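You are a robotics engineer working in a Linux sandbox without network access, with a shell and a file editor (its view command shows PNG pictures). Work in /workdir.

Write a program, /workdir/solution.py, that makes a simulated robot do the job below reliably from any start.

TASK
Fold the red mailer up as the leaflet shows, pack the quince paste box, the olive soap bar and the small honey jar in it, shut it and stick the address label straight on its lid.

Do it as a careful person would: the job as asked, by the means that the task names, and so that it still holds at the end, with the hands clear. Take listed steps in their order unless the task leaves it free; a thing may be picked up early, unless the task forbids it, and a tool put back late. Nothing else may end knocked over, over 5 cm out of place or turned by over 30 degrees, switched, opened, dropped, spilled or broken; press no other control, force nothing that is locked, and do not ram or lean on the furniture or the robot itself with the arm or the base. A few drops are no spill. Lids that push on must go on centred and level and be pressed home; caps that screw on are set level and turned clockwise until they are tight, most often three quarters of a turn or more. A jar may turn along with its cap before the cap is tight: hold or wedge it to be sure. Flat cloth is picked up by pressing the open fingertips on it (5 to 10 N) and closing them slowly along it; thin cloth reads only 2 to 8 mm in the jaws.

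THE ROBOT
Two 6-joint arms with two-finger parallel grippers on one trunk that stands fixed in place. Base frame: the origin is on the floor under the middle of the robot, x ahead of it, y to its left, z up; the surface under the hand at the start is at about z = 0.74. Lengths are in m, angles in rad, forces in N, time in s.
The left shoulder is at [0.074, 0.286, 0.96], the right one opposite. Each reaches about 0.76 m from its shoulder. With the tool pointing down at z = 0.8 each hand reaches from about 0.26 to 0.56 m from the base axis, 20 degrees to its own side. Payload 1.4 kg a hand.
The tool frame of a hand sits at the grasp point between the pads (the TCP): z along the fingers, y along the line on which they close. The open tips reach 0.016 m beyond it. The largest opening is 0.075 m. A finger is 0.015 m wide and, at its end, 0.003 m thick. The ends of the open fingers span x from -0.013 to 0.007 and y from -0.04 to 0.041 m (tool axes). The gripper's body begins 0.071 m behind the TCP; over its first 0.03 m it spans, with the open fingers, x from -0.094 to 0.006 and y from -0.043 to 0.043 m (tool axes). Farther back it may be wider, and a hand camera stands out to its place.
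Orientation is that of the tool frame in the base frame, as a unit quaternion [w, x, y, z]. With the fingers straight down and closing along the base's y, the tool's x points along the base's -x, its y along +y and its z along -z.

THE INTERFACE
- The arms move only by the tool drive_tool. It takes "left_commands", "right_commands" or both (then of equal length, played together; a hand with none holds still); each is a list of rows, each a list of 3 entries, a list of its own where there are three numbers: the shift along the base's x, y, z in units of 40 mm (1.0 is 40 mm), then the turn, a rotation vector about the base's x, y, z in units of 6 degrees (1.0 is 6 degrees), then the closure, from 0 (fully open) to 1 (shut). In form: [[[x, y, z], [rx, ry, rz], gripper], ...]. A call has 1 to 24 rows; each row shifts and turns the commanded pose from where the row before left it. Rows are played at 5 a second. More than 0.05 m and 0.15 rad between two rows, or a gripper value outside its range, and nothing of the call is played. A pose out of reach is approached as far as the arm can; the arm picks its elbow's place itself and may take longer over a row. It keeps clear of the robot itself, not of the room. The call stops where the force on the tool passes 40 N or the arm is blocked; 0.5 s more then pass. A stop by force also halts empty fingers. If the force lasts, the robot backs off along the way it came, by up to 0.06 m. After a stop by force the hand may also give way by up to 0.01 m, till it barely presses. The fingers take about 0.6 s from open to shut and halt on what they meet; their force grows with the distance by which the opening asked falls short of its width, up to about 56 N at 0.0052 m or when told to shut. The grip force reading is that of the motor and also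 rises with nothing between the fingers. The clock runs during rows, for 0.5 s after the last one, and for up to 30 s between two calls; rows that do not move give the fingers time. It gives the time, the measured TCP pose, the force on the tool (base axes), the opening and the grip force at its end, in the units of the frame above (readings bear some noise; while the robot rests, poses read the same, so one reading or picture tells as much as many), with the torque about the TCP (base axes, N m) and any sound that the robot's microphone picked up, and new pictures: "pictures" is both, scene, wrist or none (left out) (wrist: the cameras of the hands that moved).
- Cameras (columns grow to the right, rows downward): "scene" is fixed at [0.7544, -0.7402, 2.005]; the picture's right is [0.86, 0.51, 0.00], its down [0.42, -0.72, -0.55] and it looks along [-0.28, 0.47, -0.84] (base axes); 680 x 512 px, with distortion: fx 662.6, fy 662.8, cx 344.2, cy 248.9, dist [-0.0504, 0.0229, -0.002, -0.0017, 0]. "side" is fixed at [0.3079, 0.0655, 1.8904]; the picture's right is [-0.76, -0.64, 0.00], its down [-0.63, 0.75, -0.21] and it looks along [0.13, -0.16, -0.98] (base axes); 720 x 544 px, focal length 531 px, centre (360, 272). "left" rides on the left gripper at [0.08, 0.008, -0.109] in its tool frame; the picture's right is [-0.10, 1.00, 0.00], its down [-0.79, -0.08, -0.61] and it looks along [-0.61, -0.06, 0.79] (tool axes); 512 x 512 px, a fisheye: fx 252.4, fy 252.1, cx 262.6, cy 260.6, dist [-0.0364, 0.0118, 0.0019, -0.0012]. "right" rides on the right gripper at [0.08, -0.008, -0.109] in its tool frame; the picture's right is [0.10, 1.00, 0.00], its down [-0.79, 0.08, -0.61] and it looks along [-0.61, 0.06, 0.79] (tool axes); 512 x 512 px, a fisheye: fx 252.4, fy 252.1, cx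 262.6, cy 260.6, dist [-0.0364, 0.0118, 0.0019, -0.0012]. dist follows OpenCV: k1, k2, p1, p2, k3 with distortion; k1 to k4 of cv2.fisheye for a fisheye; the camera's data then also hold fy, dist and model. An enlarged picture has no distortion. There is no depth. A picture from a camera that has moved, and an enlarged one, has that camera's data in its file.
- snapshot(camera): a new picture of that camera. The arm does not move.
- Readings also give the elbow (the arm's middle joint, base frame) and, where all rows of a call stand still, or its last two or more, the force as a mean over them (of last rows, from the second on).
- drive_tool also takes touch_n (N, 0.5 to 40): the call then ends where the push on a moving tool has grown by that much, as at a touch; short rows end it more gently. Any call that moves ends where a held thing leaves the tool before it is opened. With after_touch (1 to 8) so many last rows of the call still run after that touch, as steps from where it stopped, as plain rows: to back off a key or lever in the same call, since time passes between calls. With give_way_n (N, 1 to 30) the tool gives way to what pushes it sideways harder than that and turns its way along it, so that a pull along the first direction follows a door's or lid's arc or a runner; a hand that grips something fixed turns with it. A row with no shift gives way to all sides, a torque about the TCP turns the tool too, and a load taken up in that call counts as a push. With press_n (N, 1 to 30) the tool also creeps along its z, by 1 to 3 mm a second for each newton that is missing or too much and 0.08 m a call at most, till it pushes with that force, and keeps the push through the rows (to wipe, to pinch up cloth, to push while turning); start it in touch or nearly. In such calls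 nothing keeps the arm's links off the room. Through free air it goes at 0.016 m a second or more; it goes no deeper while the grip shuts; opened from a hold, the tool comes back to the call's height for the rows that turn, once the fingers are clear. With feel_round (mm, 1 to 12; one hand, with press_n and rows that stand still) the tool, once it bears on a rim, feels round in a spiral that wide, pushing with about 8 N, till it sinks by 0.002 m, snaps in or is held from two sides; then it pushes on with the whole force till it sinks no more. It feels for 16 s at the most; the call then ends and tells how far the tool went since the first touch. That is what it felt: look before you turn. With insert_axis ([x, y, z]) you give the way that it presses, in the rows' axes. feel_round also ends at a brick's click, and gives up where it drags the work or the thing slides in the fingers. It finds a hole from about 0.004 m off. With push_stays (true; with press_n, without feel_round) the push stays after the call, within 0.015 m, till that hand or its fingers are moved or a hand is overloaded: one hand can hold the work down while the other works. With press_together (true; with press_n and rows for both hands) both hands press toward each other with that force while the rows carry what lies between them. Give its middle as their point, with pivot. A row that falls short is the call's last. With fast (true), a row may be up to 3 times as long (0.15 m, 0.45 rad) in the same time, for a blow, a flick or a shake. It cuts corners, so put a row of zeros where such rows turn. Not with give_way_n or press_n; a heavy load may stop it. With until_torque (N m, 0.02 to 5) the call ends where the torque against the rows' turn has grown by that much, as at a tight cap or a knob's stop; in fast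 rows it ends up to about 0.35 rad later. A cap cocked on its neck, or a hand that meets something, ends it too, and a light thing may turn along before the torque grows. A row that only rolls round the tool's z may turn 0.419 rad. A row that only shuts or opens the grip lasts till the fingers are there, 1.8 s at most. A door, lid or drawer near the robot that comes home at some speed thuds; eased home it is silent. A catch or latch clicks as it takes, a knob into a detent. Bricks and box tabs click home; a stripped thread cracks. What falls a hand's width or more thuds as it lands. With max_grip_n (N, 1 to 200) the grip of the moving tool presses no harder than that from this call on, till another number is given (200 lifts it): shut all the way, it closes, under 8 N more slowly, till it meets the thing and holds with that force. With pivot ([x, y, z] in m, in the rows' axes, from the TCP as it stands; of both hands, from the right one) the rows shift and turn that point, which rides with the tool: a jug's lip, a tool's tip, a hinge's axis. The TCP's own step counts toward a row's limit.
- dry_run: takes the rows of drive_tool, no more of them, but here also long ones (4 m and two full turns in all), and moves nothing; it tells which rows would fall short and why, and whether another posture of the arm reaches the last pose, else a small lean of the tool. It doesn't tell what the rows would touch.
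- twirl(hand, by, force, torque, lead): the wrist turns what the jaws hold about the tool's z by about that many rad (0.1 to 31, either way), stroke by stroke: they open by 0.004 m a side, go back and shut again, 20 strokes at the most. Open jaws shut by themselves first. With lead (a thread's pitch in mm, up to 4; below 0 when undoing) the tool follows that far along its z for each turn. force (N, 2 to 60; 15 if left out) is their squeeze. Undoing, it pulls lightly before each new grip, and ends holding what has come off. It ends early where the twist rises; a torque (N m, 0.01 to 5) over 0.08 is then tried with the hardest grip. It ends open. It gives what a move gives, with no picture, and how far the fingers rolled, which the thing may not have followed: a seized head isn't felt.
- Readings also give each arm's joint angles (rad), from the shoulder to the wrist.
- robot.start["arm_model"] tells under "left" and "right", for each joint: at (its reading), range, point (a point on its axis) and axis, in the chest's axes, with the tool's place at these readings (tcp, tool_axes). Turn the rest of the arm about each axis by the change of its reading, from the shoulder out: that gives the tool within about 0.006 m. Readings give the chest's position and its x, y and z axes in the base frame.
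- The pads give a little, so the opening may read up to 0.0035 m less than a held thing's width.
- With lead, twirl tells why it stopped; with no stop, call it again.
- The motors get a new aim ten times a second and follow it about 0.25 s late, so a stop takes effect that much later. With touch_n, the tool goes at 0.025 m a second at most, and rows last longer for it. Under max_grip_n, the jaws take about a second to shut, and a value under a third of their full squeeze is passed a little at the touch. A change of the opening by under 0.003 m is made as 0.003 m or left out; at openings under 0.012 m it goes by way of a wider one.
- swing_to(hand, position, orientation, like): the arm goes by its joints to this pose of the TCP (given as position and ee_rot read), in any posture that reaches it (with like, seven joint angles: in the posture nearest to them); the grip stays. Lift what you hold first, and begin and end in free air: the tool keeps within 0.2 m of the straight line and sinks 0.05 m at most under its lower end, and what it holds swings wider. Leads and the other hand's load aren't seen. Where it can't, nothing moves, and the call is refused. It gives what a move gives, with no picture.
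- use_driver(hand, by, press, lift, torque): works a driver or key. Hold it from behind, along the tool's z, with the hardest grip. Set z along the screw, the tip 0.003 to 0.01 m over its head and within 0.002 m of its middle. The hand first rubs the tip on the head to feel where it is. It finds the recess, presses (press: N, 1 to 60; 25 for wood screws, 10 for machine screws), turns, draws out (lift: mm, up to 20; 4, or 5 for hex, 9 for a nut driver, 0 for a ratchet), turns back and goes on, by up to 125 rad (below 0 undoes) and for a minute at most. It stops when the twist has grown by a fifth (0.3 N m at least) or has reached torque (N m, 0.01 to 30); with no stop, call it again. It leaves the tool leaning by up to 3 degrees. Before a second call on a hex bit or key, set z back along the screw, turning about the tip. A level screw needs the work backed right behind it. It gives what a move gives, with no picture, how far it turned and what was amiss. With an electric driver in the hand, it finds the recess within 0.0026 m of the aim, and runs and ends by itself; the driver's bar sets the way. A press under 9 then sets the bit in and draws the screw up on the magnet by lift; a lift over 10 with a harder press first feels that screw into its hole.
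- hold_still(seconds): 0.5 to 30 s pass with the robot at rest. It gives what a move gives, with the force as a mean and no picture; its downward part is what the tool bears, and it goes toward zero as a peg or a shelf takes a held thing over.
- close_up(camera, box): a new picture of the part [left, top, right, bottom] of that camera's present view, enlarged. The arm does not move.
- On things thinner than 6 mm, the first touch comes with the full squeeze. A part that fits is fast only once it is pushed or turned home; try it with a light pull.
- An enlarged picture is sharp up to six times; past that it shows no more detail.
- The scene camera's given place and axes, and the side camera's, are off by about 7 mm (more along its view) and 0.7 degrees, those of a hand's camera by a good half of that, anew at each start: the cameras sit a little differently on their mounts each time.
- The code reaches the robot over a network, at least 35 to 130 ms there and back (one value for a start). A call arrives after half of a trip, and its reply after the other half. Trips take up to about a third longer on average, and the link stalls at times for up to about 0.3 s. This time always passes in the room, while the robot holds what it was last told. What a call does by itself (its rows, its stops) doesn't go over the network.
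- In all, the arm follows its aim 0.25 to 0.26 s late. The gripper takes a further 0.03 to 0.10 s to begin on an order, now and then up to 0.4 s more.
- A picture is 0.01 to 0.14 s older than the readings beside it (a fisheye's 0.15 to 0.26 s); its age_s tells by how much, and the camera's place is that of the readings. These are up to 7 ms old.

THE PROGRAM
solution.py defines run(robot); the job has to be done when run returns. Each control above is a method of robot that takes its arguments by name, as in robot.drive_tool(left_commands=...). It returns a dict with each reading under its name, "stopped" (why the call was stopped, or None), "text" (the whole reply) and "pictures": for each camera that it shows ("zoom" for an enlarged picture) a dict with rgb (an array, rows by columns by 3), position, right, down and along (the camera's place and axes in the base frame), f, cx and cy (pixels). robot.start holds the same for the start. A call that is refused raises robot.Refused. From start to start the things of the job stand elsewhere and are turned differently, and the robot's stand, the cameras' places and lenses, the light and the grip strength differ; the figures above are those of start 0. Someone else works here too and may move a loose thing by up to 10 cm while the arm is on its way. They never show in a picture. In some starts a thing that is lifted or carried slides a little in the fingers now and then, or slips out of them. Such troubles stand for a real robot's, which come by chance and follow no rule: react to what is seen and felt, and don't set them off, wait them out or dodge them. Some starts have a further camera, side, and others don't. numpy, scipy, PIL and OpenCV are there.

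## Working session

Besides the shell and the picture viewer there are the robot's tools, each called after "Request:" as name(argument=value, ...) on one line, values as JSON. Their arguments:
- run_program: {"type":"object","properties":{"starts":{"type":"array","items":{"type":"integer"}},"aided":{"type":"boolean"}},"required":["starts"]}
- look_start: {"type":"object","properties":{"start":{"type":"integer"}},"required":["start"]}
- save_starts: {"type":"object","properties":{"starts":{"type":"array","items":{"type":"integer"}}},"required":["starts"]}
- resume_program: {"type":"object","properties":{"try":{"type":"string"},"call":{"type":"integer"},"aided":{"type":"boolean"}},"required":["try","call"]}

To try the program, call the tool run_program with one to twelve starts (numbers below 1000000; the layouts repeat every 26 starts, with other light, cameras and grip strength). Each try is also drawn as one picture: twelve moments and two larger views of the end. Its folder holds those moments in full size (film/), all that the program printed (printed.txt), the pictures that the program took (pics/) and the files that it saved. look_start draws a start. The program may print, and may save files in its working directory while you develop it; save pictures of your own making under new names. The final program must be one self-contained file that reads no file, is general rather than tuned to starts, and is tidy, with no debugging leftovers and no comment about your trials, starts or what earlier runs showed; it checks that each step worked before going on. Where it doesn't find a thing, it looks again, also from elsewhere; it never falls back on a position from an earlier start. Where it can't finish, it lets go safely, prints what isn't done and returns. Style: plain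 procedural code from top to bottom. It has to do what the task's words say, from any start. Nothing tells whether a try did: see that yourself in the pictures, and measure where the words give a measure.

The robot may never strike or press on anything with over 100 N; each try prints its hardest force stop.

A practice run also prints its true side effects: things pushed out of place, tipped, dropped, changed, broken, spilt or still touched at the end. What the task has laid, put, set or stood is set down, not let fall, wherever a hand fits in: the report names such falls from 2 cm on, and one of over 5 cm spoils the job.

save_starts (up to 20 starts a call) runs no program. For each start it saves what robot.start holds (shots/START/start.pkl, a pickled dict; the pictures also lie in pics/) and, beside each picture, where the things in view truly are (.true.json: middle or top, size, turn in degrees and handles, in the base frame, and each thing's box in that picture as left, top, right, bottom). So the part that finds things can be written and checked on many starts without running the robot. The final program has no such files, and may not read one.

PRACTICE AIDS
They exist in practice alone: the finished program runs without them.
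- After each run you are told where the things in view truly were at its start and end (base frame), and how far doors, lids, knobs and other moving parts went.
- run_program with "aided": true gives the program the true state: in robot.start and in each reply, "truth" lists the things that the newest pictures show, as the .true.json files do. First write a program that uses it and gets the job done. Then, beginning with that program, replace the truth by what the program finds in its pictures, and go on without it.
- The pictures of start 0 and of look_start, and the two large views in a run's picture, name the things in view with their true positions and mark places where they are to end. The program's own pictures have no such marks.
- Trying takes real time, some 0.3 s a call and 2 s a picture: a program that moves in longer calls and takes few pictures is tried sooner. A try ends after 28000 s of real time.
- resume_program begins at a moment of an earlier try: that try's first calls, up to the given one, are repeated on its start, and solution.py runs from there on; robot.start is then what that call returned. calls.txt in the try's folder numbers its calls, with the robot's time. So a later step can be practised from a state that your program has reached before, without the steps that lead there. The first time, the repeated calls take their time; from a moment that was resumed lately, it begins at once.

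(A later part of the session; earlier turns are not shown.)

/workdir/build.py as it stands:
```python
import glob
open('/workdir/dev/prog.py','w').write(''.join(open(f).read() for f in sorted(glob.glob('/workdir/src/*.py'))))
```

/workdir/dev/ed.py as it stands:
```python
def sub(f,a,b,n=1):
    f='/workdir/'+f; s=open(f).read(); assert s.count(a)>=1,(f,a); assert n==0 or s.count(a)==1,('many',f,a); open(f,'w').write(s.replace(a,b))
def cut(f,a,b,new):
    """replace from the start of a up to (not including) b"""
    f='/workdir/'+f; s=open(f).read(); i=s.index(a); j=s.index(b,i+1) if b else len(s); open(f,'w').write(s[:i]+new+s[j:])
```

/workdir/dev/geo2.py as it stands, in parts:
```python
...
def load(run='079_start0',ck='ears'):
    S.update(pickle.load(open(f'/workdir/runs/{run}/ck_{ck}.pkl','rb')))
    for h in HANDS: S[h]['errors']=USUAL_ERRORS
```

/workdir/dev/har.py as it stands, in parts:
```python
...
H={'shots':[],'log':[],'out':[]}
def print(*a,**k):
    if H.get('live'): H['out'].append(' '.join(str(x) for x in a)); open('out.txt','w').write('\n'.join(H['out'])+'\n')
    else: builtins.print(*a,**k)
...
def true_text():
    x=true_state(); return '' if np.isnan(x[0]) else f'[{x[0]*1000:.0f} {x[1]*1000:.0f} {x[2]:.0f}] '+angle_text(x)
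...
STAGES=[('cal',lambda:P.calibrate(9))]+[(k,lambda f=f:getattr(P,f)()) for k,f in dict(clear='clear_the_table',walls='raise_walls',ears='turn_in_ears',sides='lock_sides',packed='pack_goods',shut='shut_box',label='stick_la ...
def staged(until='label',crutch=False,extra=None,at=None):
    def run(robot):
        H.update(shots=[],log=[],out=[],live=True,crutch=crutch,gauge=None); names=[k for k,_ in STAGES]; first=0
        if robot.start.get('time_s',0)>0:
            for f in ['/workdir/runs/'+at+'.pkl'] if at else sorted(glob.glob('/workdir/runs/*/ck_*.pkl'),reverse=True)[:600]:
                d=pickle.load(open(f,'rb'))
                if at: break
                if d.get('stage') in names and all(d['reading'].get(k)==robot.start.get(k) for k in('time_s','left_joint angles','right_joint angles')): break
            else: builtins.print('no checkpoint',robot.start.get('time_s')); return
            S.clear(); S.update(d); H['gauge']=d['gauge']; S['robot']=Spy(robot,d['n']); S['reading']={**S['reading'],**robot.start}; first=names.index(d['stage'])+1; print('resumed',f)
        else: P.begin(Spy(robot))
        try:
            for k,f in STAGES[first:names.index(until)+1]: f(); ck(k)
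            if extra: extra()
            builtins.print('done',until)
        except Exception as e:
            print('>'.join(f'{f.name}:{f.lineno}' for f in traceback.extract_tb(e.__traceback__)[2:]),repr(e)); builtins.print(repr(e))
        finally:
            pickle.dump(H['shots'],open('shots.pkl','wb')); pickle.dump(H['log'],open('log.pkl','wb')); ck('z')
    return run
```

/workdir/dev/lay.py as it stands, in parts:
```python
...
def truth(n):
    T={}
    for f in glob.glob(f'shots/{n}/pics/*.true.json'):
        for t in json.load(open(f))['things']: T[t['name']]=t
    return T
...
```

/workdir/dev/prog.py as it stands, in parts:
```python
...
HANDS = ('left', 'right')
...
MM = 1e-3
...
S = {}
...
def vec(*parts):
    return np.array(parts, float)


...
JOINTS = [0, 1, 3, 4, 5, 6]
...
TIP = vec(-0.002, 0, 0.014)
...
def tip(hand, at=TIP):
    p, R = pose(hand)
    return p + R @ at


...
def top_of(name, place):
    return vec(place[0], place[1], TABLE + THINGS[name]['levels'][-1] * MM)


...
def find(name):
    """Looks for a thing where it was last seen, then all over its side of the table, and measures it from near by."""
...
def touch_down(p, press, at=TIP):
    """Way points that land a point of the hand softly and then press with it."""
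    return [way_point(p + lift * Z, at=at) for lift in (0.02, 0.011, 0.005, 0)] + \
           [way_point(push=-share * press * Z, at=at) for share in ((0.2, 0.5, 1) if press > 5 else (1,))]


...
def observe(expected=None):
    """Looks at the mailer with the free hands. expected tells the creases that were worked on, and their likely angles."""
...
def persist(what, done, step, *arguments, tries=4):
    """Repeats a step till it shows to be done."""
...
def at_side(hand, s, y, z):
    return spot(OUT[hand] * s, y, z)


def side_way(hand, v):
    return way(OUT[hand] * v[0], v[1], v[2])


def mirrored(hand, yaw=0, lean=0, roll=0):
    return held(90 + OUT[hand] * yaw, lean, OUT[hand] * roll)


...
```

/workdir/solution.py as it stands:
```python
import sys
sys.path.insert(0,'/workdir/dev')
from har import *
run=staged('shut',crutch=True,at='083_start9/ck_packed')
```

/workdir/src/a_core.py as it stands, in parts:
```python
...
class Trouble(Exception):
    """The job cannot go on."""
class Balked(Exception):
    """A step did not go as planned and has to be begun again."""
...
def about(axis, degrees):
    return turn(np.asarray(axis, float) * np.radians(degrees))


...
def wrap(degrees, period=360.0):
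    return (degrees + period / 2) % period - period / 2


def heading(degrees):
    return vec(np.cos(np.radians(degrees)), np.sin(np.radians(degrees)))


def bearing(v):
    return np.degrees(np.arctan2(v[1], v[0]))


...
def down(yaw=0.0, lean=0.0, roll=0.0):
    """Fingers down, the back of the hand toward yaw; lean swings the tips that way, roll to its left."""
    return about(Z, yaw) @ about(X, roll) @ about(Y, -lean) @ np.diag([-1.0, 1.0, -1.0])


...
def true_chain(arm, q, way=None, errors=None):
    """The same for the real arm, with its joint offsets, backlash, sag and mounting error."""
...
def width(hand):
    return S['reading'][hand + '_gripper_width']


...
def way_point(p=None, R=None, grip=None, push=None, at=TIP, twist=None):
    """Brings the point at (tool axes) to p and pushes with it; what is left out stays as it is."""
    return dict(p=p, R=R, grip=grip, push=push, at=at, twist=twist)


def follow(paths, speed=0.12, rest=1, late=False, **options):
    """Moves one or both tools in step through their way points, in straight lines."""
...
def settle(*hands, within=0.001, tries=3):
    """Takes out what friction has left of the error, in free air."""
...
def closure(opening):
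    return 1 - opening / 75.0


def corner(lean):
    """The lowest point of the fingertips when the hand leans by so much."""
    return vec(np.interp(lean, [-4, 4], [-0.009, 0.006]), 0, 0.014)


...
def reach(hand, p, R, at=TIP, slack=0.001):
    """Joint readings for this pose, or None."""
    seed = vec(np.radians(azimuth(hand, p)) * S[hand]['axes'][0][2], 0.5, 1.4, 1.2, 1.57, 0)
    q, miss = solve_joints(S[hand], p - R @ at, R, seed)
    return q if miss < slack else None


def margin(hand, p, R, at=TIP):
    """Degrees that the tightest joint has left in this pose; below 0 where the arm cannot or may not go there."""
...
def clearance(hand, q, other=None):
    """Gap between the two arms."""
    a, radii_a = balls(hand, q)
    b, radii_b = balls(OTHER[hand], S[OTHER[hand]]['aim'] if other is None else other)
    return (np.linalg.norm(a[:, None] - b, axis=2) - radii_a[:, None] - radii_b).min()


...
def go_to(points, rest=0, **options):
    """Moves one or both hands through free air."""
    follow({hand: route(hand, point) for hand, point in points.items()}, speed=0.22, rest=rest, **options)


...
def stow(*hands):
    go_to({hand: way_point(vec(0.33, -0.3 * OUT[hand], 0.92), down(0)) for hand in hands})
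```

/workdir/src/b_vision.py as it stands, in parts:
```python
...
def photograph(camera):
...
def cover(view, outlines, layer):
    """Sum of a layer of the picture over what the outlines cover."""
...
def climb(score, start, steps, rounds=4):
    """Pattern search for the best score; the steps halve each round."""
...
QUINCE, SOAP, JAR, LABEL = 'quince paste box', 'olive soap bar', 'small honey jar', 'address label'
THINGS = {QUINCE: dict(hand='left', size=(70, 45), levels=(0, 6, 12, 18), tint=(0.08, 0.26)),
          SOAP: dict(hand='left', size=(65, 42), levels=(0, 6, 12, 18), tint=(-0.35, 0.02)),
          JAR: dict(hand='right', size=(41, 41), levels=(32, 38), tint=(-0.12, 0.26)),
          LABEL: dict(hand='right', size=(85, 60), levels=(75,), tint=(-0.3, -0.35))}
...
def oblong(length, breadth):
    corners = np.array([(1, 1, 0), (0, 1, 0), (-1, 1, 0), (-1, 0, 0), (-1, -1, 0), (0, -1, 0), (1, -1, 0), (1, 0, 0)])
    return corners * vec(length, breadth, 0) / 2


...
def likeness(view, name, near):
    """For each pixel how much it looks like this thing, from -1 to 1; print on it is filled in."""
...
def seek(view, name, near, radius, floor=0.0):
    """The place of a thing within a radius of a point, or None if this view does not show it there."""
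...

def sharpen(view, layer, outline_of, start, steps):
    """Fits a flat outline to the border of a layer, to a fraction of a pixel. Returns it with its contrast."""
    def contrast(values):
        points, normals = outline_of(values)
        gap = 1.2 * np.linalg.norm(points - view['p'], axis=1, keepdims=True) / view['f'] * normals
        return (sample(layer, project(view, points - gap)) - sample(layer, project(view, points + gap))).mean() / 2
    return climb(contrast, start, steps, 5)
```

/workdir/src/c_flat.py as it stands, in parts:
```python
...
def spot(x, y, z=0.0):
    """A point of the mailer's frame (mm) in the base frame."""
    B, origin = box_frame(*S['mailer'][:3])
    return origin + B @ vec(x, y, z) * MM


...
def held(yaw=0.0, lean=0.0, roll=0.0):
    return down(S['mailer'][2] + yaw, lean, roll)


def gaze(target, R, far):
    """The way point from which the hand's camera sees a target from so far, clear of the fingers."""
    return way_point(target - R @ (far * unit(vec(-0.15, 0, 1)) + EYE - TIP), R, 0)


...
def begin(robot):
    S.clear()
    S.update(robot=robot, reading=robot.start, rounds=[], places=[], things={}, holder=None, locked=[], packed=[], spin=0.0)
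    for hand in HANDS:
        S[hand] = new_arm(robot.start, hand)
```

View /tmp/m.png

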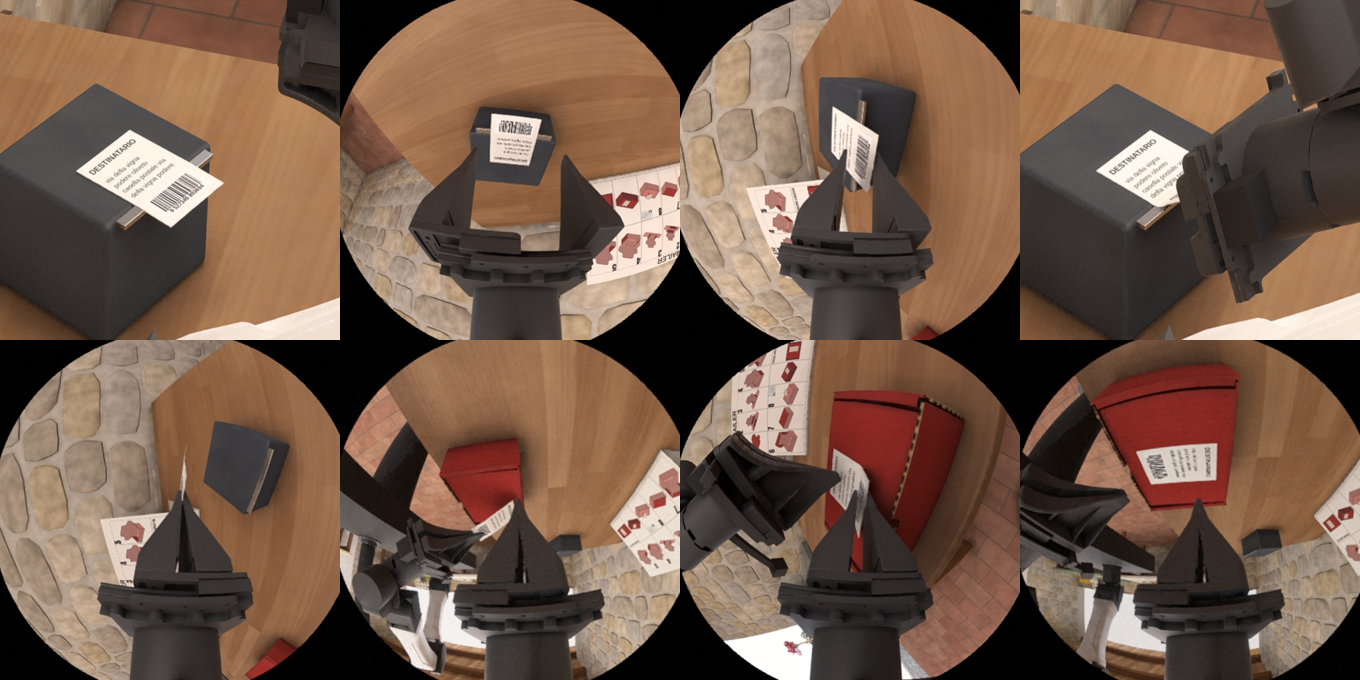

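```bash
cd /workdir; cat > dev/labreach.py <<'E'
import sys,pickle,itertools; sys.path.insert(0,'/workdir/dev')
from har import *
C=pickle.load(open('/workdir/runs/085_start9/ck_shut.pkl','rb')); S.update(C)
L=[(.514,-.346,-90),(.674,-.245,-92),(.626,-.261,-108),(.333,-.383,-110),(.647,-.505,-54),(.41,-.524,-121),(.532,-.446,-114),(.515,-.49,-86),(.378,-.458,-102),(.667,-.373,-55),(.462,-.442,-67),(.344,-.366,-111),(.523,-.316,-128),(.469,-.307,-66),(.49,-.37,-88),(.441,-.369,-98),(.352,-.498,-105),(.552,-.362,-90),(.64,-.295,-54),(.669,-.369,-63),(.33,-.3,-90),(.33,-.4,-60),(.68,-.52,-125),(.33,-.52,-60),(.4,-.3,-55)]
G=lambda az,pitch,skew,flip: down(az,90-pitch)@about(X,skew)@about(Z,90*flip)
print('hand az for skew +20:',bearing(G(0,30,20,-1)[:,2]),'camera side flip -1:',G(0,30,0,-1)[:,0])
def m(c,az,pitch,skew,flip,pts):
    u=vec(*heading(az),0); return min(margin('right',c+a*MM*u+z*MM*Z,G(az,pitch,skew,flip)) for a,z in pts)
for flip in(-1,1):
  for box in((.37,.02,0),(.36,.06,-5),(.38,0,5)):
    print('place',flip,box)
    for skew in(-45,-30,-15,0,15,30,45): print('   ',skew,[int(m(vec(*box[:2],.806),box[2],p,skew,flip,((-15,100),(-27,5),(-55,20)))) for p in(20,30,40,50)])
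  if flip==-1:
   for i,(x,y,yaw) in enumerate(L):
    print(i,x,y,yaw+90,' | '.join(f'{skew}: '+' '.join(f'{m(vec(x,y,.815),yaw+90,p,skew,flip,((-70,20),(-28,0),(-15,100))):.0f}' for p in(5,15,30,45)) for skew in(-45,-30,-15,0,15)))
E
python3 dev/labreach.py
```

```text
hand az for skew +20: -22.795877258858475 camera side flip -1: [-0. -1. -0.]
place -1 (0.37, 0.02, 0)
    -45 [-1, 7, 20, 24]
    -30 [9, 27, 30, 35]
    -15 [33, 41, 45, 50]
    0 [-1, -1, 42, 51]
    15 [-1, -1, -1, 25]
    30 [-1, -1, -1, -1]
    45 [-1, -1, -1, -1]
place -1 (0.36, 0.06, -5)
    -45 [2, 17, 31, 33]
    -30 [23, 41, 43, 47]
    -15 [-1, -1, 45, 56]
    0 [-1, -1, -1, 38]
    15 [-1, -1, -1, 4]
    30 [-1, -1, -1, -1]
    45 [-1, -1, -1, -1]
place -1 (0.38, 0, 5)
    -45 [-1, 3, 16, 21]
    -30 [1, 20, 24, 29]
    -15 [20, 31, 36, 42]
    0 [27, 35, 45, 54]
    15 [-1, -1, 37, 37]
    30 [-1, -1, 15, 9]
    45 [-1, -1, -1, -1]
0 0.514 -0.346 0 -45: -1 -1 -1 -1 | -30: -1 2 8 5 | -15: -1 -1 14 17 | 0: -1 -1 13 25 | 15: -1 -1 18 28
1 0.674 -0.245 -2 -45: 3 21 24 23 | -30: -1 16 28 28 | -15: -1 17 31 32 | 0: 3 21 34 36 | 15: 10 30 38 41
2 0.626 -0.261 -18 -45: -1 3 29 39 | -30: -1 6 35 42 | -15: -1 14 41 46 | 0: 4 26 46 51 | 15: 17 30 38 48
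3 0.333 -0.383 -20 -45: -1 -1 -1 -1 | -30: -1 -1 -1 -1 | -15: -1 -1 -1 -1 | 0: -1 -1 -1 -1 | 15: -1 -1 -1 -1
4 0.647 -0.505 36 -45: -1 -1 -1 -1 | -30: -1 -1 -1 -1 | -15: -1 -1 -1 -1 | 0: 2 -1 -1 -1 | 15: 15 -1 -1 -1
5 0.41 -0.524 -31 -45: -1 -1 -1 -1 | -30: -1 -1 9 9 | -15: -1 -1 4 17 | 0: -1 -1 5 17 | 15: -1 -1 12 22
6 0.532 -0.446 -24 -45: -1 2 18 17 | -30: -1 -1 23 26 | -15: -1 -1 22 32 | 0: -1 -1 27 37 | 15: -1 10 36 44
7 0.515 -0.49 4 -45: -1 -1 -1 -1 | -30: -1 -1 -1 -1 | -15: -1 -1 -1 -1 | 0: -1 5 2 -1 | 15: -1 -1 10 6
8 0.378 -0.458 -12 -45: -1 -1 -1 -1 | -30: -1 -1 -1 -1 | -15: -1 -1 -1 -1 | 0: -1 -1 -1 -1 | 15: -1 -1 -1 -1
9 0.667 -0.373 35 -45: -1 -1 -1 -1 | -30: -1 -1 -1 -1 | -15: 2 -1 -1 -1 | 0: 16 2 -1 -1 | 15: 6 10 -1 -1
10 0.462 -0.442 23 -45: -1 -1 -1 -1 | -30: -1 -1 -1 -1 | -15: -1 -1 -1 -1 | 0: -1 -1 -1 -1 | 15: -1 -1 -1 -1
11 0.344 -0.366 -21 -45: -1 -1 -1 -1 | -30: -1 -1 -1 -1 | -15: -1 -1 -1 -1 | 0: -1 -1 -1 -1 | 15: -1 -1 -1 -1
12 0.523 -0.316 -38 -45: -1 -1 10 22 | -30: -1 -1 22 29 | -15: -1 10 33 41 | 0: 3 25 37 50 | 15: 6 14 28 42
13 0.469 -0.307 24 -45: -1 -1 -1 -1 | -30: -1 -1 -1 -1 | -15: -1 -1 -1 -1 | 0: -1 -1 2 -1 | 15: -1 -1 2 9
14 0.49 -0.37 2 -45: -1 -1 -1 -1 | -30: -1 3 -1 -1 | -15: -1 -1 10 8 | 0: -1 -1 8 18 | 15: -1 -1 11 21
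15 0.441 -0.369 -8 -45: -1 -1 -1 -1 | -30: -1 -1 4 6 | -15: -1 -1 -1 11 | 0: -1 -1 -1 11 | 15: -1 -1 6 16
16 0.352 -0.498 -15 -45: -1 -1 -1 -1 | -30: -1 -1 -1 -1 | -15: -1 -1 -1 -1 | 0: -1 -1 -1 -1 | 15: -1 -1 -1 -1
17 0.552 -0.362 0 -45: 2 -1 -1 -1 | -30: -1 10 8 5 | -15: -1 -1 17 16 | 0: -1 -1 22 23 | 15: -1 -1 26 29
18 0.64 -0.295 36 -45: -1 -1 -1 -1 | -30: -1 -1 -1 -1 | -15: 11 -1 -1 -1 | 0: 4 7 -1 -1 | 15: -1 13 4 -1
19 0.669 -0.369 27 -45: -1 -1 -1 -1 | -30: -1 -1 -1 -1 | -15: 14 -1 -1 -1 | 0: 8 9 -1 -1 | 15: 2 15 6 -1
20 0.33 -0.3 0 -45: -1 -1 -1 -1 | -30: -1 -1 -1 -1 | -15: -1 -1 -1 -1 | 0: -1 -1 -1 -1 | 15: -1 -1 -1 -1
21 0.33 -0.4 30 -45: -1 -1 -1 -1 | -30: -1 -1 -1 -1 | -15: -1 -1 -1 -1 | 0: -1 -1 -1 -1 | 15: -1 -1 -1 -1
22 0.68 -0.52 -35 -45: 8 23 31 33 | -30: 6 22 33 36 | -15: 9 26 36 39 | 0: 15 33 39 43 | 15: 24 36 44 -1
23 0.33 -0.52 30 -45: -1 -1 -1 -1 | -30: -1 -1 -1 -1 | -15: -1 -1 -1 -1 | 0: -1 -1 -1 -1 | 15: -1 -1 -1 -1
24 0.4 -0.3 35 -45: -1 -1 -1 -1 | -30: -1 -1 -1 -1 | -15: -1 -1 -1 -1 | 0: -1 -1 -1 -1 | 15: -1 -1 -1 -1
place 1 (0.37, 0.02, 0)
    -45 [-1, -1, -1, -1]
    -30 [-1, -1, -1, -1]
    -15 [-1, -1, -1, -1]
    0 [-1, -1, -1, -1]
    15 [-1, -1, -1, -1]
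    30 [-1, -1, -1, -1]
    45 [-1, -1, -1, -1]
place 1 (0.36, 0.06, -5)
    -45 [-1, -1, -1, -1]
    -30 [-1, -1, -1, -1]
    -15 [-1, -1, -1, -1]
    0 [-1, -1, -1, -1]
    15 [-1, -1, -1, -1]
    30 [-1, -1, -1, -1]
    45 [-1, -1, -1, -1]
place 1 (0.38, 0, 5)
    -45 [-1, -1, 10, 6]
    -30 [-1, -1, 5, 2]
    -15 [-1, -1, -1, -1]
    0 [-1, -1, -1, -1]
    15 [-1, -1, -1, -1]
    30 [-1, -1, -1, -1]
    45 [-1, -1, -1, -1]
```

```bash
cd /workdir; python3 - <<'E'
import sys,pickle,itertools; sys.path.insert(0,'/workdir/dev')
from har import *
exec(open('dev/labreach.py').read().split("print('hand az")[0])
def m(c,az,pitch,skew,flip,pts):
    R=G(az,pitch,skew,flip); u=vec(*heading(az),0)
    return min(margin('right',c+a*MM*u+z*MM*Z-b*MM*R[:,2],R) for a,z,b in pts)
for i,(x,y,yaw) in enumerate(L):
    print(i,x,y,yaw+90,' | '.join(f'f{flip}: '+' '.join(f'{m(vec(x,y,.815),yaw+90,p,0,flip,((-28,0,25),(-28,0,0),(-15,60,0))):.0f}' for p in(20,30,40,50,60,70)) for flip in(-1,1)))
for flip in(-1,1):
  for box in[(x,y,a) for x,y in((.37,.02),(.42,.02),(.42,-.05)) for a in((0,15) if flip<0 else(20,35,50))]:
    print('place',flip,box,[int(m(vec(*box[:2],.806),box[2],p,0,flip,((-15,70,0),(-27,5,0),(-55,20,0)))) for p in(25,30,35,40,50)])
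E
```

```text
0 0.514 -0.346 0 f-1: -1 18 25 25 25 25 | f1: 3 22 29 39 43 43
1 0.674 -0.245 -2 f-1: 32 34 36 37 37 -1 | f1: 28 28 27 27 27 20
2 0.626 -0.261 -18 f-1: 37 46 50 52 50 28 | f1: 19 15 12 10 10 10
3 0.333 -0.383 -20 f-1: -1 -1 -1 -1 14 24 | f1: -1 -1 -1 2 12 22
4 0.647 -0.505 36 f-1: -1 -1 -1 -1 -1 -1 | f1: 23 -1 -1 -1 -1 -1
5 0.41 -0.524 -31 f-1: -1 10 17 27 30 30 | f1: -1 11 18 28 39 39
6 0.532 -0.446 -24 f-1: 11 31 37 38 38 39 | f1: 5 27 29 28 28 28
7 0.515 -0.49 4 f-1: 9 4 -1 -1 -1 -1 | f1: 32 46 53 62 57 42
8 0.378 -0.458 -12 f-1: -1 -1 3 13 15 16 | f1: -1 6 13 22 32 42
9 0.667 -0.373 35 f-1: -1 -1 -1 -1 -1 -1 | f1: 32 39 47 16 -1 -1
10 0.462 -0.442 23 f-1: -1 -1 -1 -1 -1 -1 | f1: 24 34 43 53 52 42
11 0.344 -0.366 -21 f-1: -1 -1 -1 -1 17 26 | f1: -1 -1 -1 2 12 23
12 0.523 -0.316 -38 f-1: 30 38 47 56 54 41 | f1: 2 -1 -1 -1 -1 -1
13 0.469 -0.307 24 f-1: -1 4 2 -1 -1 2 | f1: 20 26 32 41 50 51
14 0.49 -0.37 2 f-1: -1 13 19 19 19 19 | f1: 4 20 28 37 49 49
15 0.441 -0.369 -8 f-1: -1 3 11 21 31 30 | f1: -1 5 12 23 34 40
16 0.352 -0.498 -15 f-1: -1 -1 -1 7 8 9 | f1: -1 10 17 25 34 44
17 0.552 -0.362 0 f-1: 6 24 23 23 23 23 | f1: 12 32 39 43 43 44
18 0.64 -0.295 36 f-1: 4 -1 -1 -1 -1 -1 | f1: 37 43 51 53 34 -1
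19 0.669 -0.369 27 f-1: 6 -1 -1 -1 -1 -1 | f1: 40 46 53 46 -1 -1
20 0.33 -0.3 0 f-1: -1 -1 -1 -1 10 20 | f1: -1 -1 -1 -1 10 20
21 0.33 -0.4 30 f-1: -1 -1 -1 -1 -1 -1 | f1: -1 -1 -1 -1 41 44
22 0.68 -0.52 -35 f-1: 35 39 42 44 -1 -1 | f1: 24 22 20 18 18 -1
23 0.33 -0.52 30 f-1: -1 -1 -1 -1 -1 -1 | f1: -1 -1 -1 -1 36 34
24 0.4 -0.3 35 f-1: -1 -1 -1 -1 -1 -1 | f1: 23 26 30 35 41 48
place -1 (0.37, 0.02, 0) [-1, -1, 37, 42, 52]
place -1 (0.37, 0.02, 15) [37, 39, 42, 45, 52]
place -1 (0.42, 0.02, 0) [30, 35, 40, 44, 54]
place -1 (0.42, 0.02, 15) [40, 43, 46, 49, 57]
place -1 (0.42, -0.05, 0) [33, 37, 42, 46, 54]
place -1 (0.42, -0.05, 15) [24, 26, 29, 33, 41]
place 1 (0.37, 0.02, 20) [-1, -1, -1, -1, 2]
place 1 (0.37, 0.02, 35) [-1, -1, -1, -1, 22]
place 1 (0.37, 0.02, 50) [-1, -1, -1, 24, 33]
place 1 (0.42, 0.02, 20) [14, 12, 11, 10, 8]
place 1 (0.42, 0.02, 35) [16, 22, 25, 27, 27]
place 1 (0.42, 0.02, 50) [21, 28, 31, 34, 43]
place 1 (0.42, -0.05, 20) [9, 12, 15, 18, 17]
place 1 (0.42, -0.05, 35) [9, 14, 17, 21, 30]
place 1 (0.42, -0.05, 50) [20, 22, 25, 29, 37]
```

```bash
cd /workdir; cat > src/g_label.py <<'E'


# ---------------------------------------------------------------- the label
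# The right hand takes it by its near end; flip tells on which side of the fingers the camera is then.

LID_TOP, NIP, LAYING_PITCH = 66, 28.5, 32


def on_label(middle, yaw, flip, pitch, along=-NIP, up=0.0, opening=0.0, back=0.0):
    """The jaws over and under a level label, so many mm along it and up from its middle."""
    R = down(yaw, 90 - pitch) @ about(Z, 90 * flip)
    return way_point(middle + (vec(*along * heading(yaw), up) - back * R[:, 2]) * MM, R, closure(opening), 0 * Z)


def choose_label_grip(place):
    """The flip and the pitch with which the label is best reached."""
    options = []
    for flip in -1, 1:
        for pitch in range(15, 71, 5):
            points = [on_label(top_of(LABEL, place), place[2], flip, pitch, *step) for step in ((-NIP, 0, 0, 35), (), (-15, 80))]
            room = min(margin('right', point['p'], point['R']) for point in points)
            if room > 1:
                options.append((2 * min(room, 10) - abs(pitch - 30) - 3 * flip, flip, pitch))
    if not options:
        raise Trouble('the label cannot be reached')
    return max(options)[1:]


def labelling_place(flip):
    return vec(0.435, S['stages']['shut'][1], -88 if flip < 0 else -52)


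def lies_for_label(flip):
    off = S['mailer'][:3] - labelling_place(flip)
    return np.linalg.norm(off[:2]) < 0.022 and abs(wrap(off[2])) < 9


def beside_box(hand, s, z, push=0.0):
    return way_point(at_side(hand, s, 0, z), mirrored(hand, 0, 15, 35), 1, side_way(hand, (-push, 0, 0)))


def shove(place):
    """Takes the shut box between both hands and slides it to a place."""
    both = lambda *steps: {hand: [beside_box(hand, *step) for step in steps] for hand in HANDS}
    go_to({hand: beside_box(hand, 140, 95) for hand in HANDS})
    follow(both((120, 35)))
    settle(*HANDS, within=0.002)
    follow(both((103, 35), (103, 35, 4)), speed=0.06)
    start, paths = S['mailer'][:3].copy(), {hand: [] for hand in HANDS}
    for share in np.linspace(0, 1, 9)[1:]:
        S['mailer'][:3] = start + share * vec(*(place - start)[:2], wrap(place[2] - start[2]))
        for hand in HANDS:
            paths[hand].append(beside_box(hand, 103, 35, 4))
    follow(paths, speed=0.08, rest=2)
    follow(both((103, 35), (125, 40), (150, 120)), rest=0)
    observe()


def take_label(flip, pitch):
    """Pinches the end that overhangs the feeder, and peels the label off."""
    place, opening = S['things'][LABEL], np.interp(pitch, (25, 60), (24, 42))
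    at = lambda *step: on_label(top_of(LABEL, place), place[2], flip, pitch, *step)
    go_to({'right': at(-NIP, 40, opening, 35)})
    for back in 30, 0:
        follow({'right': [at(-NIP, 0, opening, back)]}, speed=0.06)
        settle('right')
    follow({'right': [at()]}, rest=4, max_grip_n=15)
    follow({'right': [at(-24, 20), at(-14, 40), at(-14, 90)]}, speed=0.04, carrying=True)


def over_lid(x, y, z, opening=0.0, press=0.0):
    return way_point(spot(x, y, LID_TOP + z), held(0, 25), closure(opening), -press * Z, corner(25))


def look_at_lid():
    go_to({'left': gaze(spot(0, 25, LID_TOP), held(35, 10), 0.27)}, rest=2)
    return photograph('left')


def label_offset(yaw):
    """How the label lies in the fingers: along and across (mm) and turned, from where it should. None if it is not there."""
    view, tilt = look_at_lid(), about(Z, yaw) @ about(Y, LAYING_PITCH + 6)
    layer = likeness(view, LABEL, tip('right'))
    layer[view['hand'] > np.maximum(layer, 0)] = 0
    shape = lambda off: [tip('right') + (oblong(85, 60) @ about(Z, off[2]).T + vec(NIP + off[0], off[1], 0)) * MM @ tilt.T]
    off, value = max((climb(lambda off: cover(view, shape(off), layer), (0, 0, turned), vec(4, 4, 6), 5) for turned in (0, -25, 25)),
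                     key=lambda result: result[1])
    return off if value > 0.5 * cover(view, shape(off), np.ones_like(layer)) else None


def lay_label(flip):
    """Lowers the label on the lid, far end first; the left hand pins it while the right draws out from under it."""
    off, yaw = np.zeros(3), S['mailer'][2] + 90

    def at(*step):
        middle = spot(0, 0, LID_TOP) - about(Z, yaw - off[2]) @ vec(*off[:2], 0) * MM
        return on_label(middle, yaw - off[2], flip, LAYING_PITCH, *step)

    go_to({'right': at(-17, 100)}, carrying=True)
    for _ in range(3):
        follow({'right': [at(-17, 60)]}, carrying=True)
        settle('right')
        before, off = off, label_offset(yaw - off[2])
        if off is None:
            raise Balked('the label is not in the fingers')
        if np.abs(off - before).max() < 2.5:
            break
    go_to({'left': over_lid(-130, 50, 90)})
    for step in (-17, 52), (-17, 42), (-23, 25), (-28, 10), (-28, 5):
        follow({'right': [at(*step)]}, speed=0.04)
        if step[1] > 50:
            settle('right')
    del S['things'][LABEL]
    follow({'left': [over_lid(0, 22, 40), over_lid(0, 22, 20)]})
    settle('left', within=0.002)
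    follow({'left': touch_down(spot(0, 22, LID_TOP), 8, corner(25))[1:]}, rest=3)
    follow({'right': [at(-28, 8, 8)]}, rest=2, max_grip_n=200)
    follow({'right': [at(-50, 10, 8), at(-60, 30, 8), at(-50, 90, 8)]}, speed=0.04, rest=0)
    follow({'left': [over_lid(0, 22, 0), over_lid(0, 22, 25)]}, rest=0)
    stow('right')


def press_label():
    """Dabs the label down all over with the open fingertips, and sees where it sticks."""
    for x, y in (0, 10), (0, -10), (-19, -12), (-19, 12), (19, 12), (19, -12):
        follow({'left': [over_lid(x, y, 15, 42)]}, rest=0)
        follow({'left': touch_down(spot(x, y, LID_TOP), 12, corner(25))[2:]}, rest=3)
        follow({'left': [over_lid(x, y, 0, 42), over_lid(x, y, 15, 42)]}, rest=0)
    follow({'left': [over_lid(0, 0, 80, 42)]}, rest=0)
    observe({'lid': 90})
    S['stuck'] = seek(look_at_lid(), LABEL, spot(0, 0), 0.06, LID_TOP - THINGS[LABEL]['levels'][0])
    stow('left')


def put_label_on():
    if LABEL in S['things']:
        flip, pitch = choose_label_grip(find(LABEL))
        stow('right')
        if not lies_for_label(flip):
            return shove(labelling_place(flip))
        take_label(flip, pitch)
        lay_label(flip)
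    else:
        go_to({'left': over_lid(0, 0, 80, 42)})
    press_label()
E
cat >> src/h_run.py <<'E'


def stick_label():
    persist('the label is not on the lid', lambda: S['stuck'] is not None, put_label_on, tries=7)
    if abs(wrap(S['stuck'][2] - S['mailer'][2] - 90, 180)) > 8:
        raise Trouble('the label is not straight')
E
python3 - <<'E'
import sys; sys.path.insert(0,'/workdir/dev')
from ed import *
sub('src/c_flat.py',"packed=[], spin=0.0)","packed=[], stuck=None, spin=0.0)")
cut('src/b_vision.py','\n\ndef sharpen(',None,'')
sub('dev/har.py',"S.clear(); S.update(d); H['gauge']=d['gauge']; S['robot']=Spy","S.clear(); S.update(DEFAULTS); S.update(d); H['gauge']=d['gauge']; S['robot']=Spy")
sub('dev/har.py',"def staged(","DEFAULTS=dict(stuck=None)\ndef lab():\n    t=S['robot'].truth.get('address label'); return f\"label {(np.array(t['centre'])*1000).round()} y{t['yaw']} t{t['tilt']} z{t['foot_top_z']} n{t['n']}\" if t else ''\nhook('label_offset',lambda r,*a:print(S['robot'].n,'offset',r,lab()))\nhook('take_label',lambda r,*a:print(S['robot'].n,'took',a,width('right'),lab()))\nhook('press_label',lambda r,*a:print(S['robot'].n,'stuck',S['stuck'] if S['stuck'] is None else S['stuck']*[1000,1000,1],lab(),true_text()[:16]))\ndef staged(")
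E
python3 build.py; python3 - <<'E'
import sys,pickle,itertools; sys.path.insert(0,'/workdir/dev')
from har import *
exec(open('dev/labreach.py').read().split("print('hand az")[0])
print([choose_label_grip(vec(x,y,a+90)) for x,y,a in L])
Q=lambda h,p: reach(h,p['p'],p['R'],p['at']); M=lambda h,p:int(margin(h,p['p'],p['R'],p['at']))
for flip in(-1,1):
  for d in((0,0,0),(-.02,0,-9),(.02,.04,9),(-.015,.04,0)):
    S['mailer'][:3]=labelling_place(flip)+d; yaw=S['mailer'][2]+90
    at=lambda *s:on_label(spot(0,0,66),yaw,flip,32,*s); g=gaze(spot(0,25,LID_TOP),held(35,10),.27)
    c=lambda l,r: -1 if Q('left',l) is None or Q('right',r) is None else int(1000*clearance('left',Q('left',l),Q('right',r)))
    print(flip,d,'R',[M('right',at(*s)) for s in((-17,100),(-17,60),(-28,5),(-60,30))],'L',[M('left',p) for p in(g,over_lid(-130,50,90),over_lid(0,22,0),over_lid(19,-12,0))],'beside',[M(h,beside_box(h,*s)) for h in HANDS for s in((103,35),(150,120))],
      'clear',c(g,at(-17,60)),c(over_lid(-130,50,90),at(-17,60)),c(over_lid(0,22,40),at(-28,5)),c(over_lid(0,22,0),at(-28,5)),c(over_lid(0,22,0),at(-50,90)))
E
```

```text
[(-1, 30), (-1, 30), (-1, 30), (-1, 55), (1, 20), (-1, 30), (-1, 30), (1, 30), (1, 35), (1, 30), (1, 30), (-1, 55), (-1, 30), (1, 30), (-1, 30), (-1, 40), (1, 30), (-1, 30), (1, 30), (1, 30), (-1, 60), (1, 60), (-1, 30), (1, 60), (1, 30)]
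-1 (0, 0, 0) R [42, 42, 41, 39] L [-1, 24, 45, 50] beside [58, 56, 59, 56] clear -1 23 57 40 27
-1 (-0.02, 0, -9) R [35, 35, 35, 33] L [-1, 18, 43, 48] beside [55, 53, 48, 51] clear -1 23 56 40 27
-1 (0.02, 0.04, 9) R [49, 49, 48, 46] L [-1, 28, 48, 52] beside [52, 57, 56, 52] clear -1 23 56 40 27
-1 (-0.015, 0.04, 0) R [39, 39, 39, 37] L [-1, 25, 49, 53] beside [53, 53, 62, 59] clear -1 23 57 40 27
1 (0, 0, 0) R [31, 31, 31, 26] L [-1, 50, 60, 60] beside [28, 27, 26, -1] clear -1 82 19 4 27
1 (-0.02, 0, -9) R [22, 22, 22, 21] L [-1, 47, 60, 61] beside [28, 28, 50, 27] clear -1 82 19 4 27
1 (0.02, 0.04, 9) R [36, 36, 36, 37] L [-1, 51, 62, 61] beside [26, 24, -1, -1] clear -1 82 19 4 27
1 (-0.015, 0.04, 0) R [27, 27, 27, 27] L [3, 49, 64, 64] beside [22, 22, 32, -1] clear 68 82 19 4 27
```

```bash
cd /workdir; python3 - <<'E'
import sys; sys.path.insert(0,'/workdir/dev')
from ed import *
f='src/g_label.py'
sub(f,"mirrored(hand, 0, 15, 35), 1,","mirrored(hand, 0, 28, 33), 1,")
sub(f,"follow(both((103, 35), (125, 40), (150, 120)), rest=0)","follow(both((103, 35), (122, 40), (135, 110)), rest=0)")
sub(f,"beside_box(hand, 140, 95)","beside_box(hand, 135, 100)")
sub(f,"gaze(spot(0, 25, LID_TOP), held(35, 10), 0.27)","gaze(spot(0, 15, LID_TOP), held(50, 20, -10), 0.24)")
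sub(f,"def over_lid(x, y, z, opening=0.0, press=0.0):\n    return way_point(spot(x, y, LID_TOP + z), held(0, 25), closure(opening), -press * Z, corner(25))","def over_lid(x, y, z, opening=0.0):\n    return way_point(spot(x, y, LID_TOP + z), held(0, 25, 0 if opening else -20), closure(opening), 0 * Z, corner(25))")
E
python3 build.py; python3 - <<'E'
import sys,pickle,itertools; sys.path.insert(0,'/workdir/dev')
from har import *
exec(open('dev/labreach.py').read().split("print('hand az")[0])
Q=lambda h,p: reach(h,p['p'],p['R'],p['at']); M=lambda h,p:int(margin(h,p['p'],p['R'],p['at']))
c=lambda l,r: -1 if Q('left',l) is None or Q('right',r) is None else int(1000*clearance('left',Q('left',l),Q('right',r)))
for flip in(-1,1):
  for d in((0,0,0),(-.02,0,-9),(.02,.04,9),(.02,-.02,0)):
    S['mailer'][:3]=labelling_place(flip)+d; yaw=S['mailer'][2]+90
    at=lambda *s:on_label(spot(0,0,66),yaw,flip,32,*s)
    print(flip,d,'L',[M('left',p) for p in(over_lid(-130,50,90),over_lid(0,22,0),over_lid(19,-12,0,42))],'beside',[M(h,beside_box(h,*s)) for h in HANDS for s in((103,35),(135,110))],
      'clear',c(over_lid(-130,50,90),at(-17,60)),c(over_lid(0,22,40),at(-28,5)),c(over_lid(0,22,0),at(-28,5)),c(over_lid(0,22,0),at(-50,90)),
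      'gaze',[(M('left',g),c(g,at(-17,60))) for g in [gaze(spot(0,15,66),held(*a),far) for a,far in(((50,20,-10),.24),((0,25,-20),.25),((20,25,-25),.25),((0,30,-30),.27))]])
S['mailer'][:3]=.365,.02,-91; print([M(h,beside_box(h,*s)) for h in HANDS for s in((103,35),(135,100))])
E
```

```text
-1 (0, 0, 0) L [-1, 1, 50] beside [44, 47, 49, 52] clear -1 -1 36 11 gaze [(25, 39), (-1, -1), (-1, -1), (-1, -1)]
-1 (-0.02, 0, -9) L [-1, -1, 48] beside [47, 52, 37, 38] clear -1 -1 -1 -1 gaze [(25, 42), (-1, -1), (-1, -1), (-1, -1)]
-1 (0.02, 0.04, 9) L [-1, 12, 52] beside [39, 42, 65, 62] clear -1 62 50 34 gaze [(28, 38), (-1, -1), (-1, -1), (-1, -1)]
-1 (0.02, -0.02, 0) L [-1, -1, 45] beside [50, 52, 53, 56] clear -1 -1 -1 -1 gaze [(17, 39), (-1, -1), (-1, -1), (-1, -1)]
1 (0, 0, 0) L [35, 48, 60] beside [26, 25, 49, 42] clear 118 43 21 45 gaze [(36, 60), (19, 83), (38, 102), (16, 129)]
1 (-0.02, 0, -9) L [27, 43, 61] beside [23, 23, 52, 51] clear 118 43 21 45 gaze [(37, 60), (13, 83), (32, 102), (4, 129)]
1 (0.02, 0.04, 9) L [38, 52, 61] beside [26, 25, 36, -1] clear 118 43 21 45 gaze [(37, 60), (25, 83), (42, 102), (23, 129)]
1 (0.02, -0.02, 0) L [34, 43, 55] beside [33, 31, 48, 35] clear 118 43 21 45 gaze [(32, 60), (11, 83), (35, 102), (10, 129)]
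[29, 32, 30, 31]
```

```bash
cd /workdir; python3 - <<'E'
import sys; sys.path.insert(0,'/workdir/dev')
from ed import *
f='src/g_label.py'
sub(f,"def over_lid(x, y, z, opening=0.0):\n    return way_point(spot(x, y, LID_TOP + z), held(0, 25, 0 if opening else -20),","def over_lid(x, y, z, opening=42, roll=0.0):\n    return way_point(spot(x, y, LID_TOP + z), held(0, 25, roll),")
sub(f,"    off, yaw = np.zeros(3), S['mailer'][2] + 90\n","    off, yaw = np.zeros(3), S['mailer'][2] + 90\n    pin = lambda x, y, z: over_lid(x, y, z, 0, -27 if flip > 0 else -3)\n")
sub(f,"over_lid(-130, 50, 90)","pin(-110, 70, 90)")
sub(f,"[over_lid(0, 22, 40), over_lid(0, 22, 20)]","[pin(0, 24, 40), pin(0, 24, 20)]")
sub(f,"touch_down(spot(0, 22, LID_TOP)","touch_down(spot(0, 24, LID_TOP)")
sub(f,"    follow({'right': [at(-50, 10, 8), at(-60, 30, 8), at(-50, 90, 8)]}, speed=0.04, rest=0)\n    follow({'left': [over_lid(0, 22, 0), over_lid(0, 22, 25)]}, rest=0)\n","    follow({'right': [at(-50, 10, 8), at(-60, 30, 8), at(-62, 70, 8)]}, speed=0.04, rest=0)\n    follow({'left': [pin(0, 24, 0), pin(0, 24, 25)]}, rest=0)\n")
sub(f,"over_lid(x, y, 15, 42)","over_lid(x, y, 15)",0); sub(f,"over_lid(x, y, 0, 42)","over_lid(x, y, 0)"); sub(f,"over_lid(0, 0, 80, 42)","over_lid(0, 0, 80)",0)
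E
python3 build.py; cat > solution.py <<'E'
import sys
sys.path.insert(0,'/workdir/dev')
from har import *
run=staged('label',crutch=True,at='085_start9/ck_shut')
E
```

```text
(no output)
```

Request:
resume_program(try="085_start9", call=767, aided=true)

```text
start 9: the program ran to its end; ended at 1577 s after 64 calls; force stops 0; side effects: none; picture: runs/086_start9/film.png
truly, at the start (base frame, m): red mailer middle [0.554, -0.001, 0.741], turned 65.0 degrees; quince paste box middle [0.501, 0.35, 0.749], turned 169.0 degrees; red mailer inside top [0.55, 0.0, 0.743], turned 65.0 degrees; olive soap bar middle [0.68, 0.29, 0.749], turned 136.0 degrees; small honey jar middle [0.423, -0.263, 0.759], turned 22.0 degrees; address label middle [0.667, -0.373, 0.815], turned -55.0 degrees; red mailer left lid wing middle [0.339, -0.021, 0.741], turned to 0.0 degrees (shut 90.0, open 0.0); red mailer left back ear middle [0.418, -0.072, 0.741], turned to 0.0 degrees (shut 90.0, open 0.0); red mailer left inner wall middle [0.468, -0.181, 0.741], turned to 0.0 degrees (shut 90.0, open 0.0); red mailer left wall top middle [0.483, -0.15, 0.741], turned to 0.0 degrees (shut 90.0, open 0.0); red mailer left outer wall middle [0.498, -0.119, 0.741], turned to 0.0 degrees (shut 90.0, open 0.0); red mailer lid middle [0.387, 0.078, 0.741], turned to -0.0 degrees (shut 90.0, open 0.0); red mailer back wall middle [0.469, 0.039, 0.741], turned to -0.0 degrees (shut 90.0, open 0.0); red mailer tuck flap middle [0.308, 0.116, 0.741], turned to -0.0 degrees (shut 90.0, open 0.0); red mailer left front ear middle [0.584, -0.151, 0.741], turned to -0.0 degrees (shut 90.0, open 0.0); red mailer right lid wing middle [0.434, 0.178, 0.741], turned to 0.0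 degrees (shut 90.0, open 0.0)
truly, at the end (base frame, m): red mailer middle [0.443, 0.022, 0.741], turned -52.0 degrees; quince paste box middle [0.418, 0.06, 0.752], turned -141.0 degrees; small honey jar middle [0.501, 0.011, 0.763], turned 159.0 degrees; address label middle [0.641, -0.374, 0.782], turned -52.0 degrees; red mailer left wall top middle [0.384, 0.096, 0.804], turned to 93.9 degrees (shut 90.0, open 0.0); red mailer left outer wall middle [0.382, 0.099, 0.773], turned to 89.6 degrees (shut 90.0, open 0.0); red mailer left lid wing middle [0.389, 0.09, 0.779], turned to 89.0 degrees (shut 90.0, open 0.0); red mailer left inner wall middle [0.387, 0.093, 0.773], turned to 85.4 degrees (shut 90.0, open 0.0); red mailer lid middle [0.444, 0.022, 0.802], turned to 91.2 degrees (shut 90.0, open 0.0); red mailer right wall top middle [0.502, -0.053, 0.804], turned to 94.1 degrees (shut 90.0, open 0.0); red mailer front wall middle [0.395, -0.017, 0.773], turned to 89.4 degrees (shut 90.0, open 0.0); red mailer tuck flap middle [0.397, -0.015, 0.772], turned to 88.4 degrees (shut 90.0, open 0.0); red mailer right lid wing middle [0.498, -0.047, 0.779], turned to 89.0 degrees (shut 90.0, open 0.0); red mailer right inner wall middle [0.5, -0.05, 0.773], turned to 85.3 degrees (shut 90.0, open 0.0); red mailer right outer wall middle [0.504, -0.056, 0.773], turned to 89.6 degrees (shut 90.0, open 0.0); red mailer back wall middle [0.491, 0.059, 0.773], turned to 90.9 degrees (shut 90.0, open 0.0)
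truly, parts that move: red mailer left lid wing turns from 90 (shut) to 0 (open) degrees: 0 at the start, -1.4 to 128.3 on the way, 89 at the end; red mailer left back ear turns from 90 (shut) to 0 (open) degrees: 0 at the start, 0 to 0 on the way, 0 at the end; red mailer left inner wall turns from 90 (shut) to 0 (open) degrees: 0 at the start, 0 to 90.6 on the way, 85.4 at the end; red mailer left wall top turns from 90 (shut) to 0 (open) degrees: 0 at the start, 0 to 94 on the way, 93.9 at the end; red mailer left outer wall turns from 90 (shut) to 0 (open) degrees: 0 at the start, 0 to 90.4 on the way, 89.6 at the end; red mailer lid turns from 90 (shut) to 0 (open) degrees: -0 at the start, -14.6 to 91.3 on the way, 91.2 at the end; red mailer back wall turns from 90 (shut) to 0 (open) degrees: -0 at the start, -0 to 91.2 on the way, 90.9 at the end; red mailer tuck flap turns from 90 (shut) to 0 (open) degrees: -0 at the start, -0 to 129.1 on the way, 88.4 at the end
Trouble('the address label is not found')
```

```bash
cd /workdir; cat runs/086_start9/out.txt | cut -c1-200
```

```text
resumed /workdir/runs/085_start9/ck_shut.pkl
769 found addres [ 660.8 -375.4   36. ] e(5 -0 1.5)
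780 put_label_on/shove n471 0.86 e(3 -1 0.9)  [443 22 -52] F=89 LO=90 LT=94 LI=85 RT=94 RI=85 lid=91 lw=89 rw=89 tk=88
783 found addres [ 661.4 -374.9   36. ] e(5 0 1.5)
795 took (1, 30) 0.0 label [ 641. -374.  782.] y-52.0 t88 z[0.74, 0.825] n795
802 offset None label [ 641. -374.  782.] y-52.0 t88 z[0.74, 0.825] n802
  back_off stick_label
812 stick_label n502 0.89 e(2 -1 0.7) lid-4 [443 22 -52] 
stick_label:1957>persist:1168>put_label_on:1898>wrapped:50>find:967 Trouble('the address label is not found')
== ck z call 831 t=1576.6 real=107
```

```bash
cd /workdir; python3 - <<'E'
import sys,pickle; sys.path.insert(0,'/workdir/dev')
from har import *
C=pickle.load(open('runs/086_start9/ck_z.pkl','rb')); S.update(C); print(C['gauge'])
c=vec(.6614,-.3749,.815); B=about(Z,36)
for l in pickle.load(open('runs/086_start9/log.pkl','rb')):
    if 784<=l[0]<=796:
        p,R=true_chain(S['right'],np.array(l[6])[JOINTS])[:2]
        print(l[0],l[1],B.T@(p+R@TIP-c)*1000,'e',B.T@l[3]['right'][0]*1000,'w',round(l[3]['right'][1]*1000,1),np.round(B.T@R[:,2],2).tolist(),np.round(B.T@R[:,0],2).tolist(),l[7]['right']['force'])
E
ls runs/086_start9/film runs/086_start9/pics | head -40
```

```text
(array([ 0.5, -0. , 64.5]), array([ 0.6, -0. , 65. ]))
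784 stow:388 [-222.8  252.2  106.6] e [ 1.7 -3.2  1.2] w 75.1 [0.01, -0.0, -1.0] [-0.8, 0.59, -0.01] [6.1, -2.0, 1.1]
785 take_label:1823 [-62.1  -0.6  49.1] e [-1.7  1.4 -8.5] w 27.0 [0.85, -0.0, -0.53] [0.0, 1.0, -0.0] [-9.4, 7.4, 1.3]
786 take_label:1825 [-55.1  -2.1  18. ] e [-0.5 -1.5  3.3] w 27.0 [0.87, -0.01, -0.5] [0.01, 1.0, 0.0] [-0.5, -1.7, 2.9]
787 take_label:1826 [-54.5  -1.4  13.1] e [ 0.3 -1.2 -1.7] w 27.0 [0.86, -0.0, -0.51] [0.01, 1.0, 0.01] [-8.5, 4.6, 3.1]
788 take_label:1826 [-55.2   0.2  11.2] e [-0.5  0.8 -4.9] w 27.0 [0.86, -0.0, -0.5] [0.0, 1.0, 0.0] [9.3, -6.3, -4.1]
789 take_label:1826 [-55.3   0.1  10.9] e [-0.7  0.6 -5.2] w 27.0 [0.86, -0.0, -0.5] [-0.0, 1.0, -0.01] [6.6, -4.7, -3.4]
790 take_label:1825 [-27.7  -0.3   1.9] e [0.5 0.6 1.8] w 27.0 [0.87, 0.0, -0.5] [0.0, 1.0, 0.0] [-11.2, 4.5, 3.1]
791 take_label:1826 [-27.7  -0.5   1.8] e [ 0.8 -0.   2.2] w 27.0 [0.87, -0.0, -0.5] [0.0, 1.0, 0.01] [1.3, -1.4, 3.0]
792 take_label:1826 [-28.1  -2.4   0.2] e [ 0.5 -1.7  1. ] w 27.0 [0.86, -0.01, -0.5] [0.01, 1.0, -0.01] [-1.2, -1.5, 3.8]
793 take_label:1826 [-29.6   0.6  -5.3] e [-1.1  0.7 -4.9] w 27.0 [0.86, -0.01, -0.51] [0.01, 1.0, -0.0] [1.0, -0.9, 2.1]
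794 take_label:1827 [-29.6   1.3  -4.8] e [-1.   1.3 -4.5] w 0.0 [0.86, -0.0, -0.5] [0.0, 1.0, -0.01] [-0.3, -0.7, 2.6]
795 take_label:1828 [-14.1   1.2  83.4] e [-0.1  1.7 -7.7] w 0.0 [0.86, 0.0, -0.51] [0.01, 1.0, 0.02] [-0.3, -0.4, -4.2]
796 lay_label:1860 [ 33.8 452.9  88.4] e [-1.7  3.  -3.2] w 0.0 [0.84, 0.05, -0.54] [-0.06, 1.0, 0.0] [2.3, 1.0, 2.4]
runs/086_start9/film:
00_1224s.png
01_1224s.png
02_1289s.png
03_1289s.png
04_1357s.png
05_1357s.png
06_1433s.png
07_1433s.png
08_1512s.png
09_1512s.png
10_1577s.png
11_1577s.png

runs/086_start9/pics:
834_right.json
834_right.png
844_left.json
844_left.png
845_right.json
845_right.png
848_right.json
848_right.png
868_left.json
868_left.png
877_left.json
877_left.png
878_right.json
878_right.png
881_right.json
881_right.png
883_right.json
883_right.png
885_right.json
885_right.png
887_right.json
887_right.png
889_right.json
889_right.png
891_right.json
```

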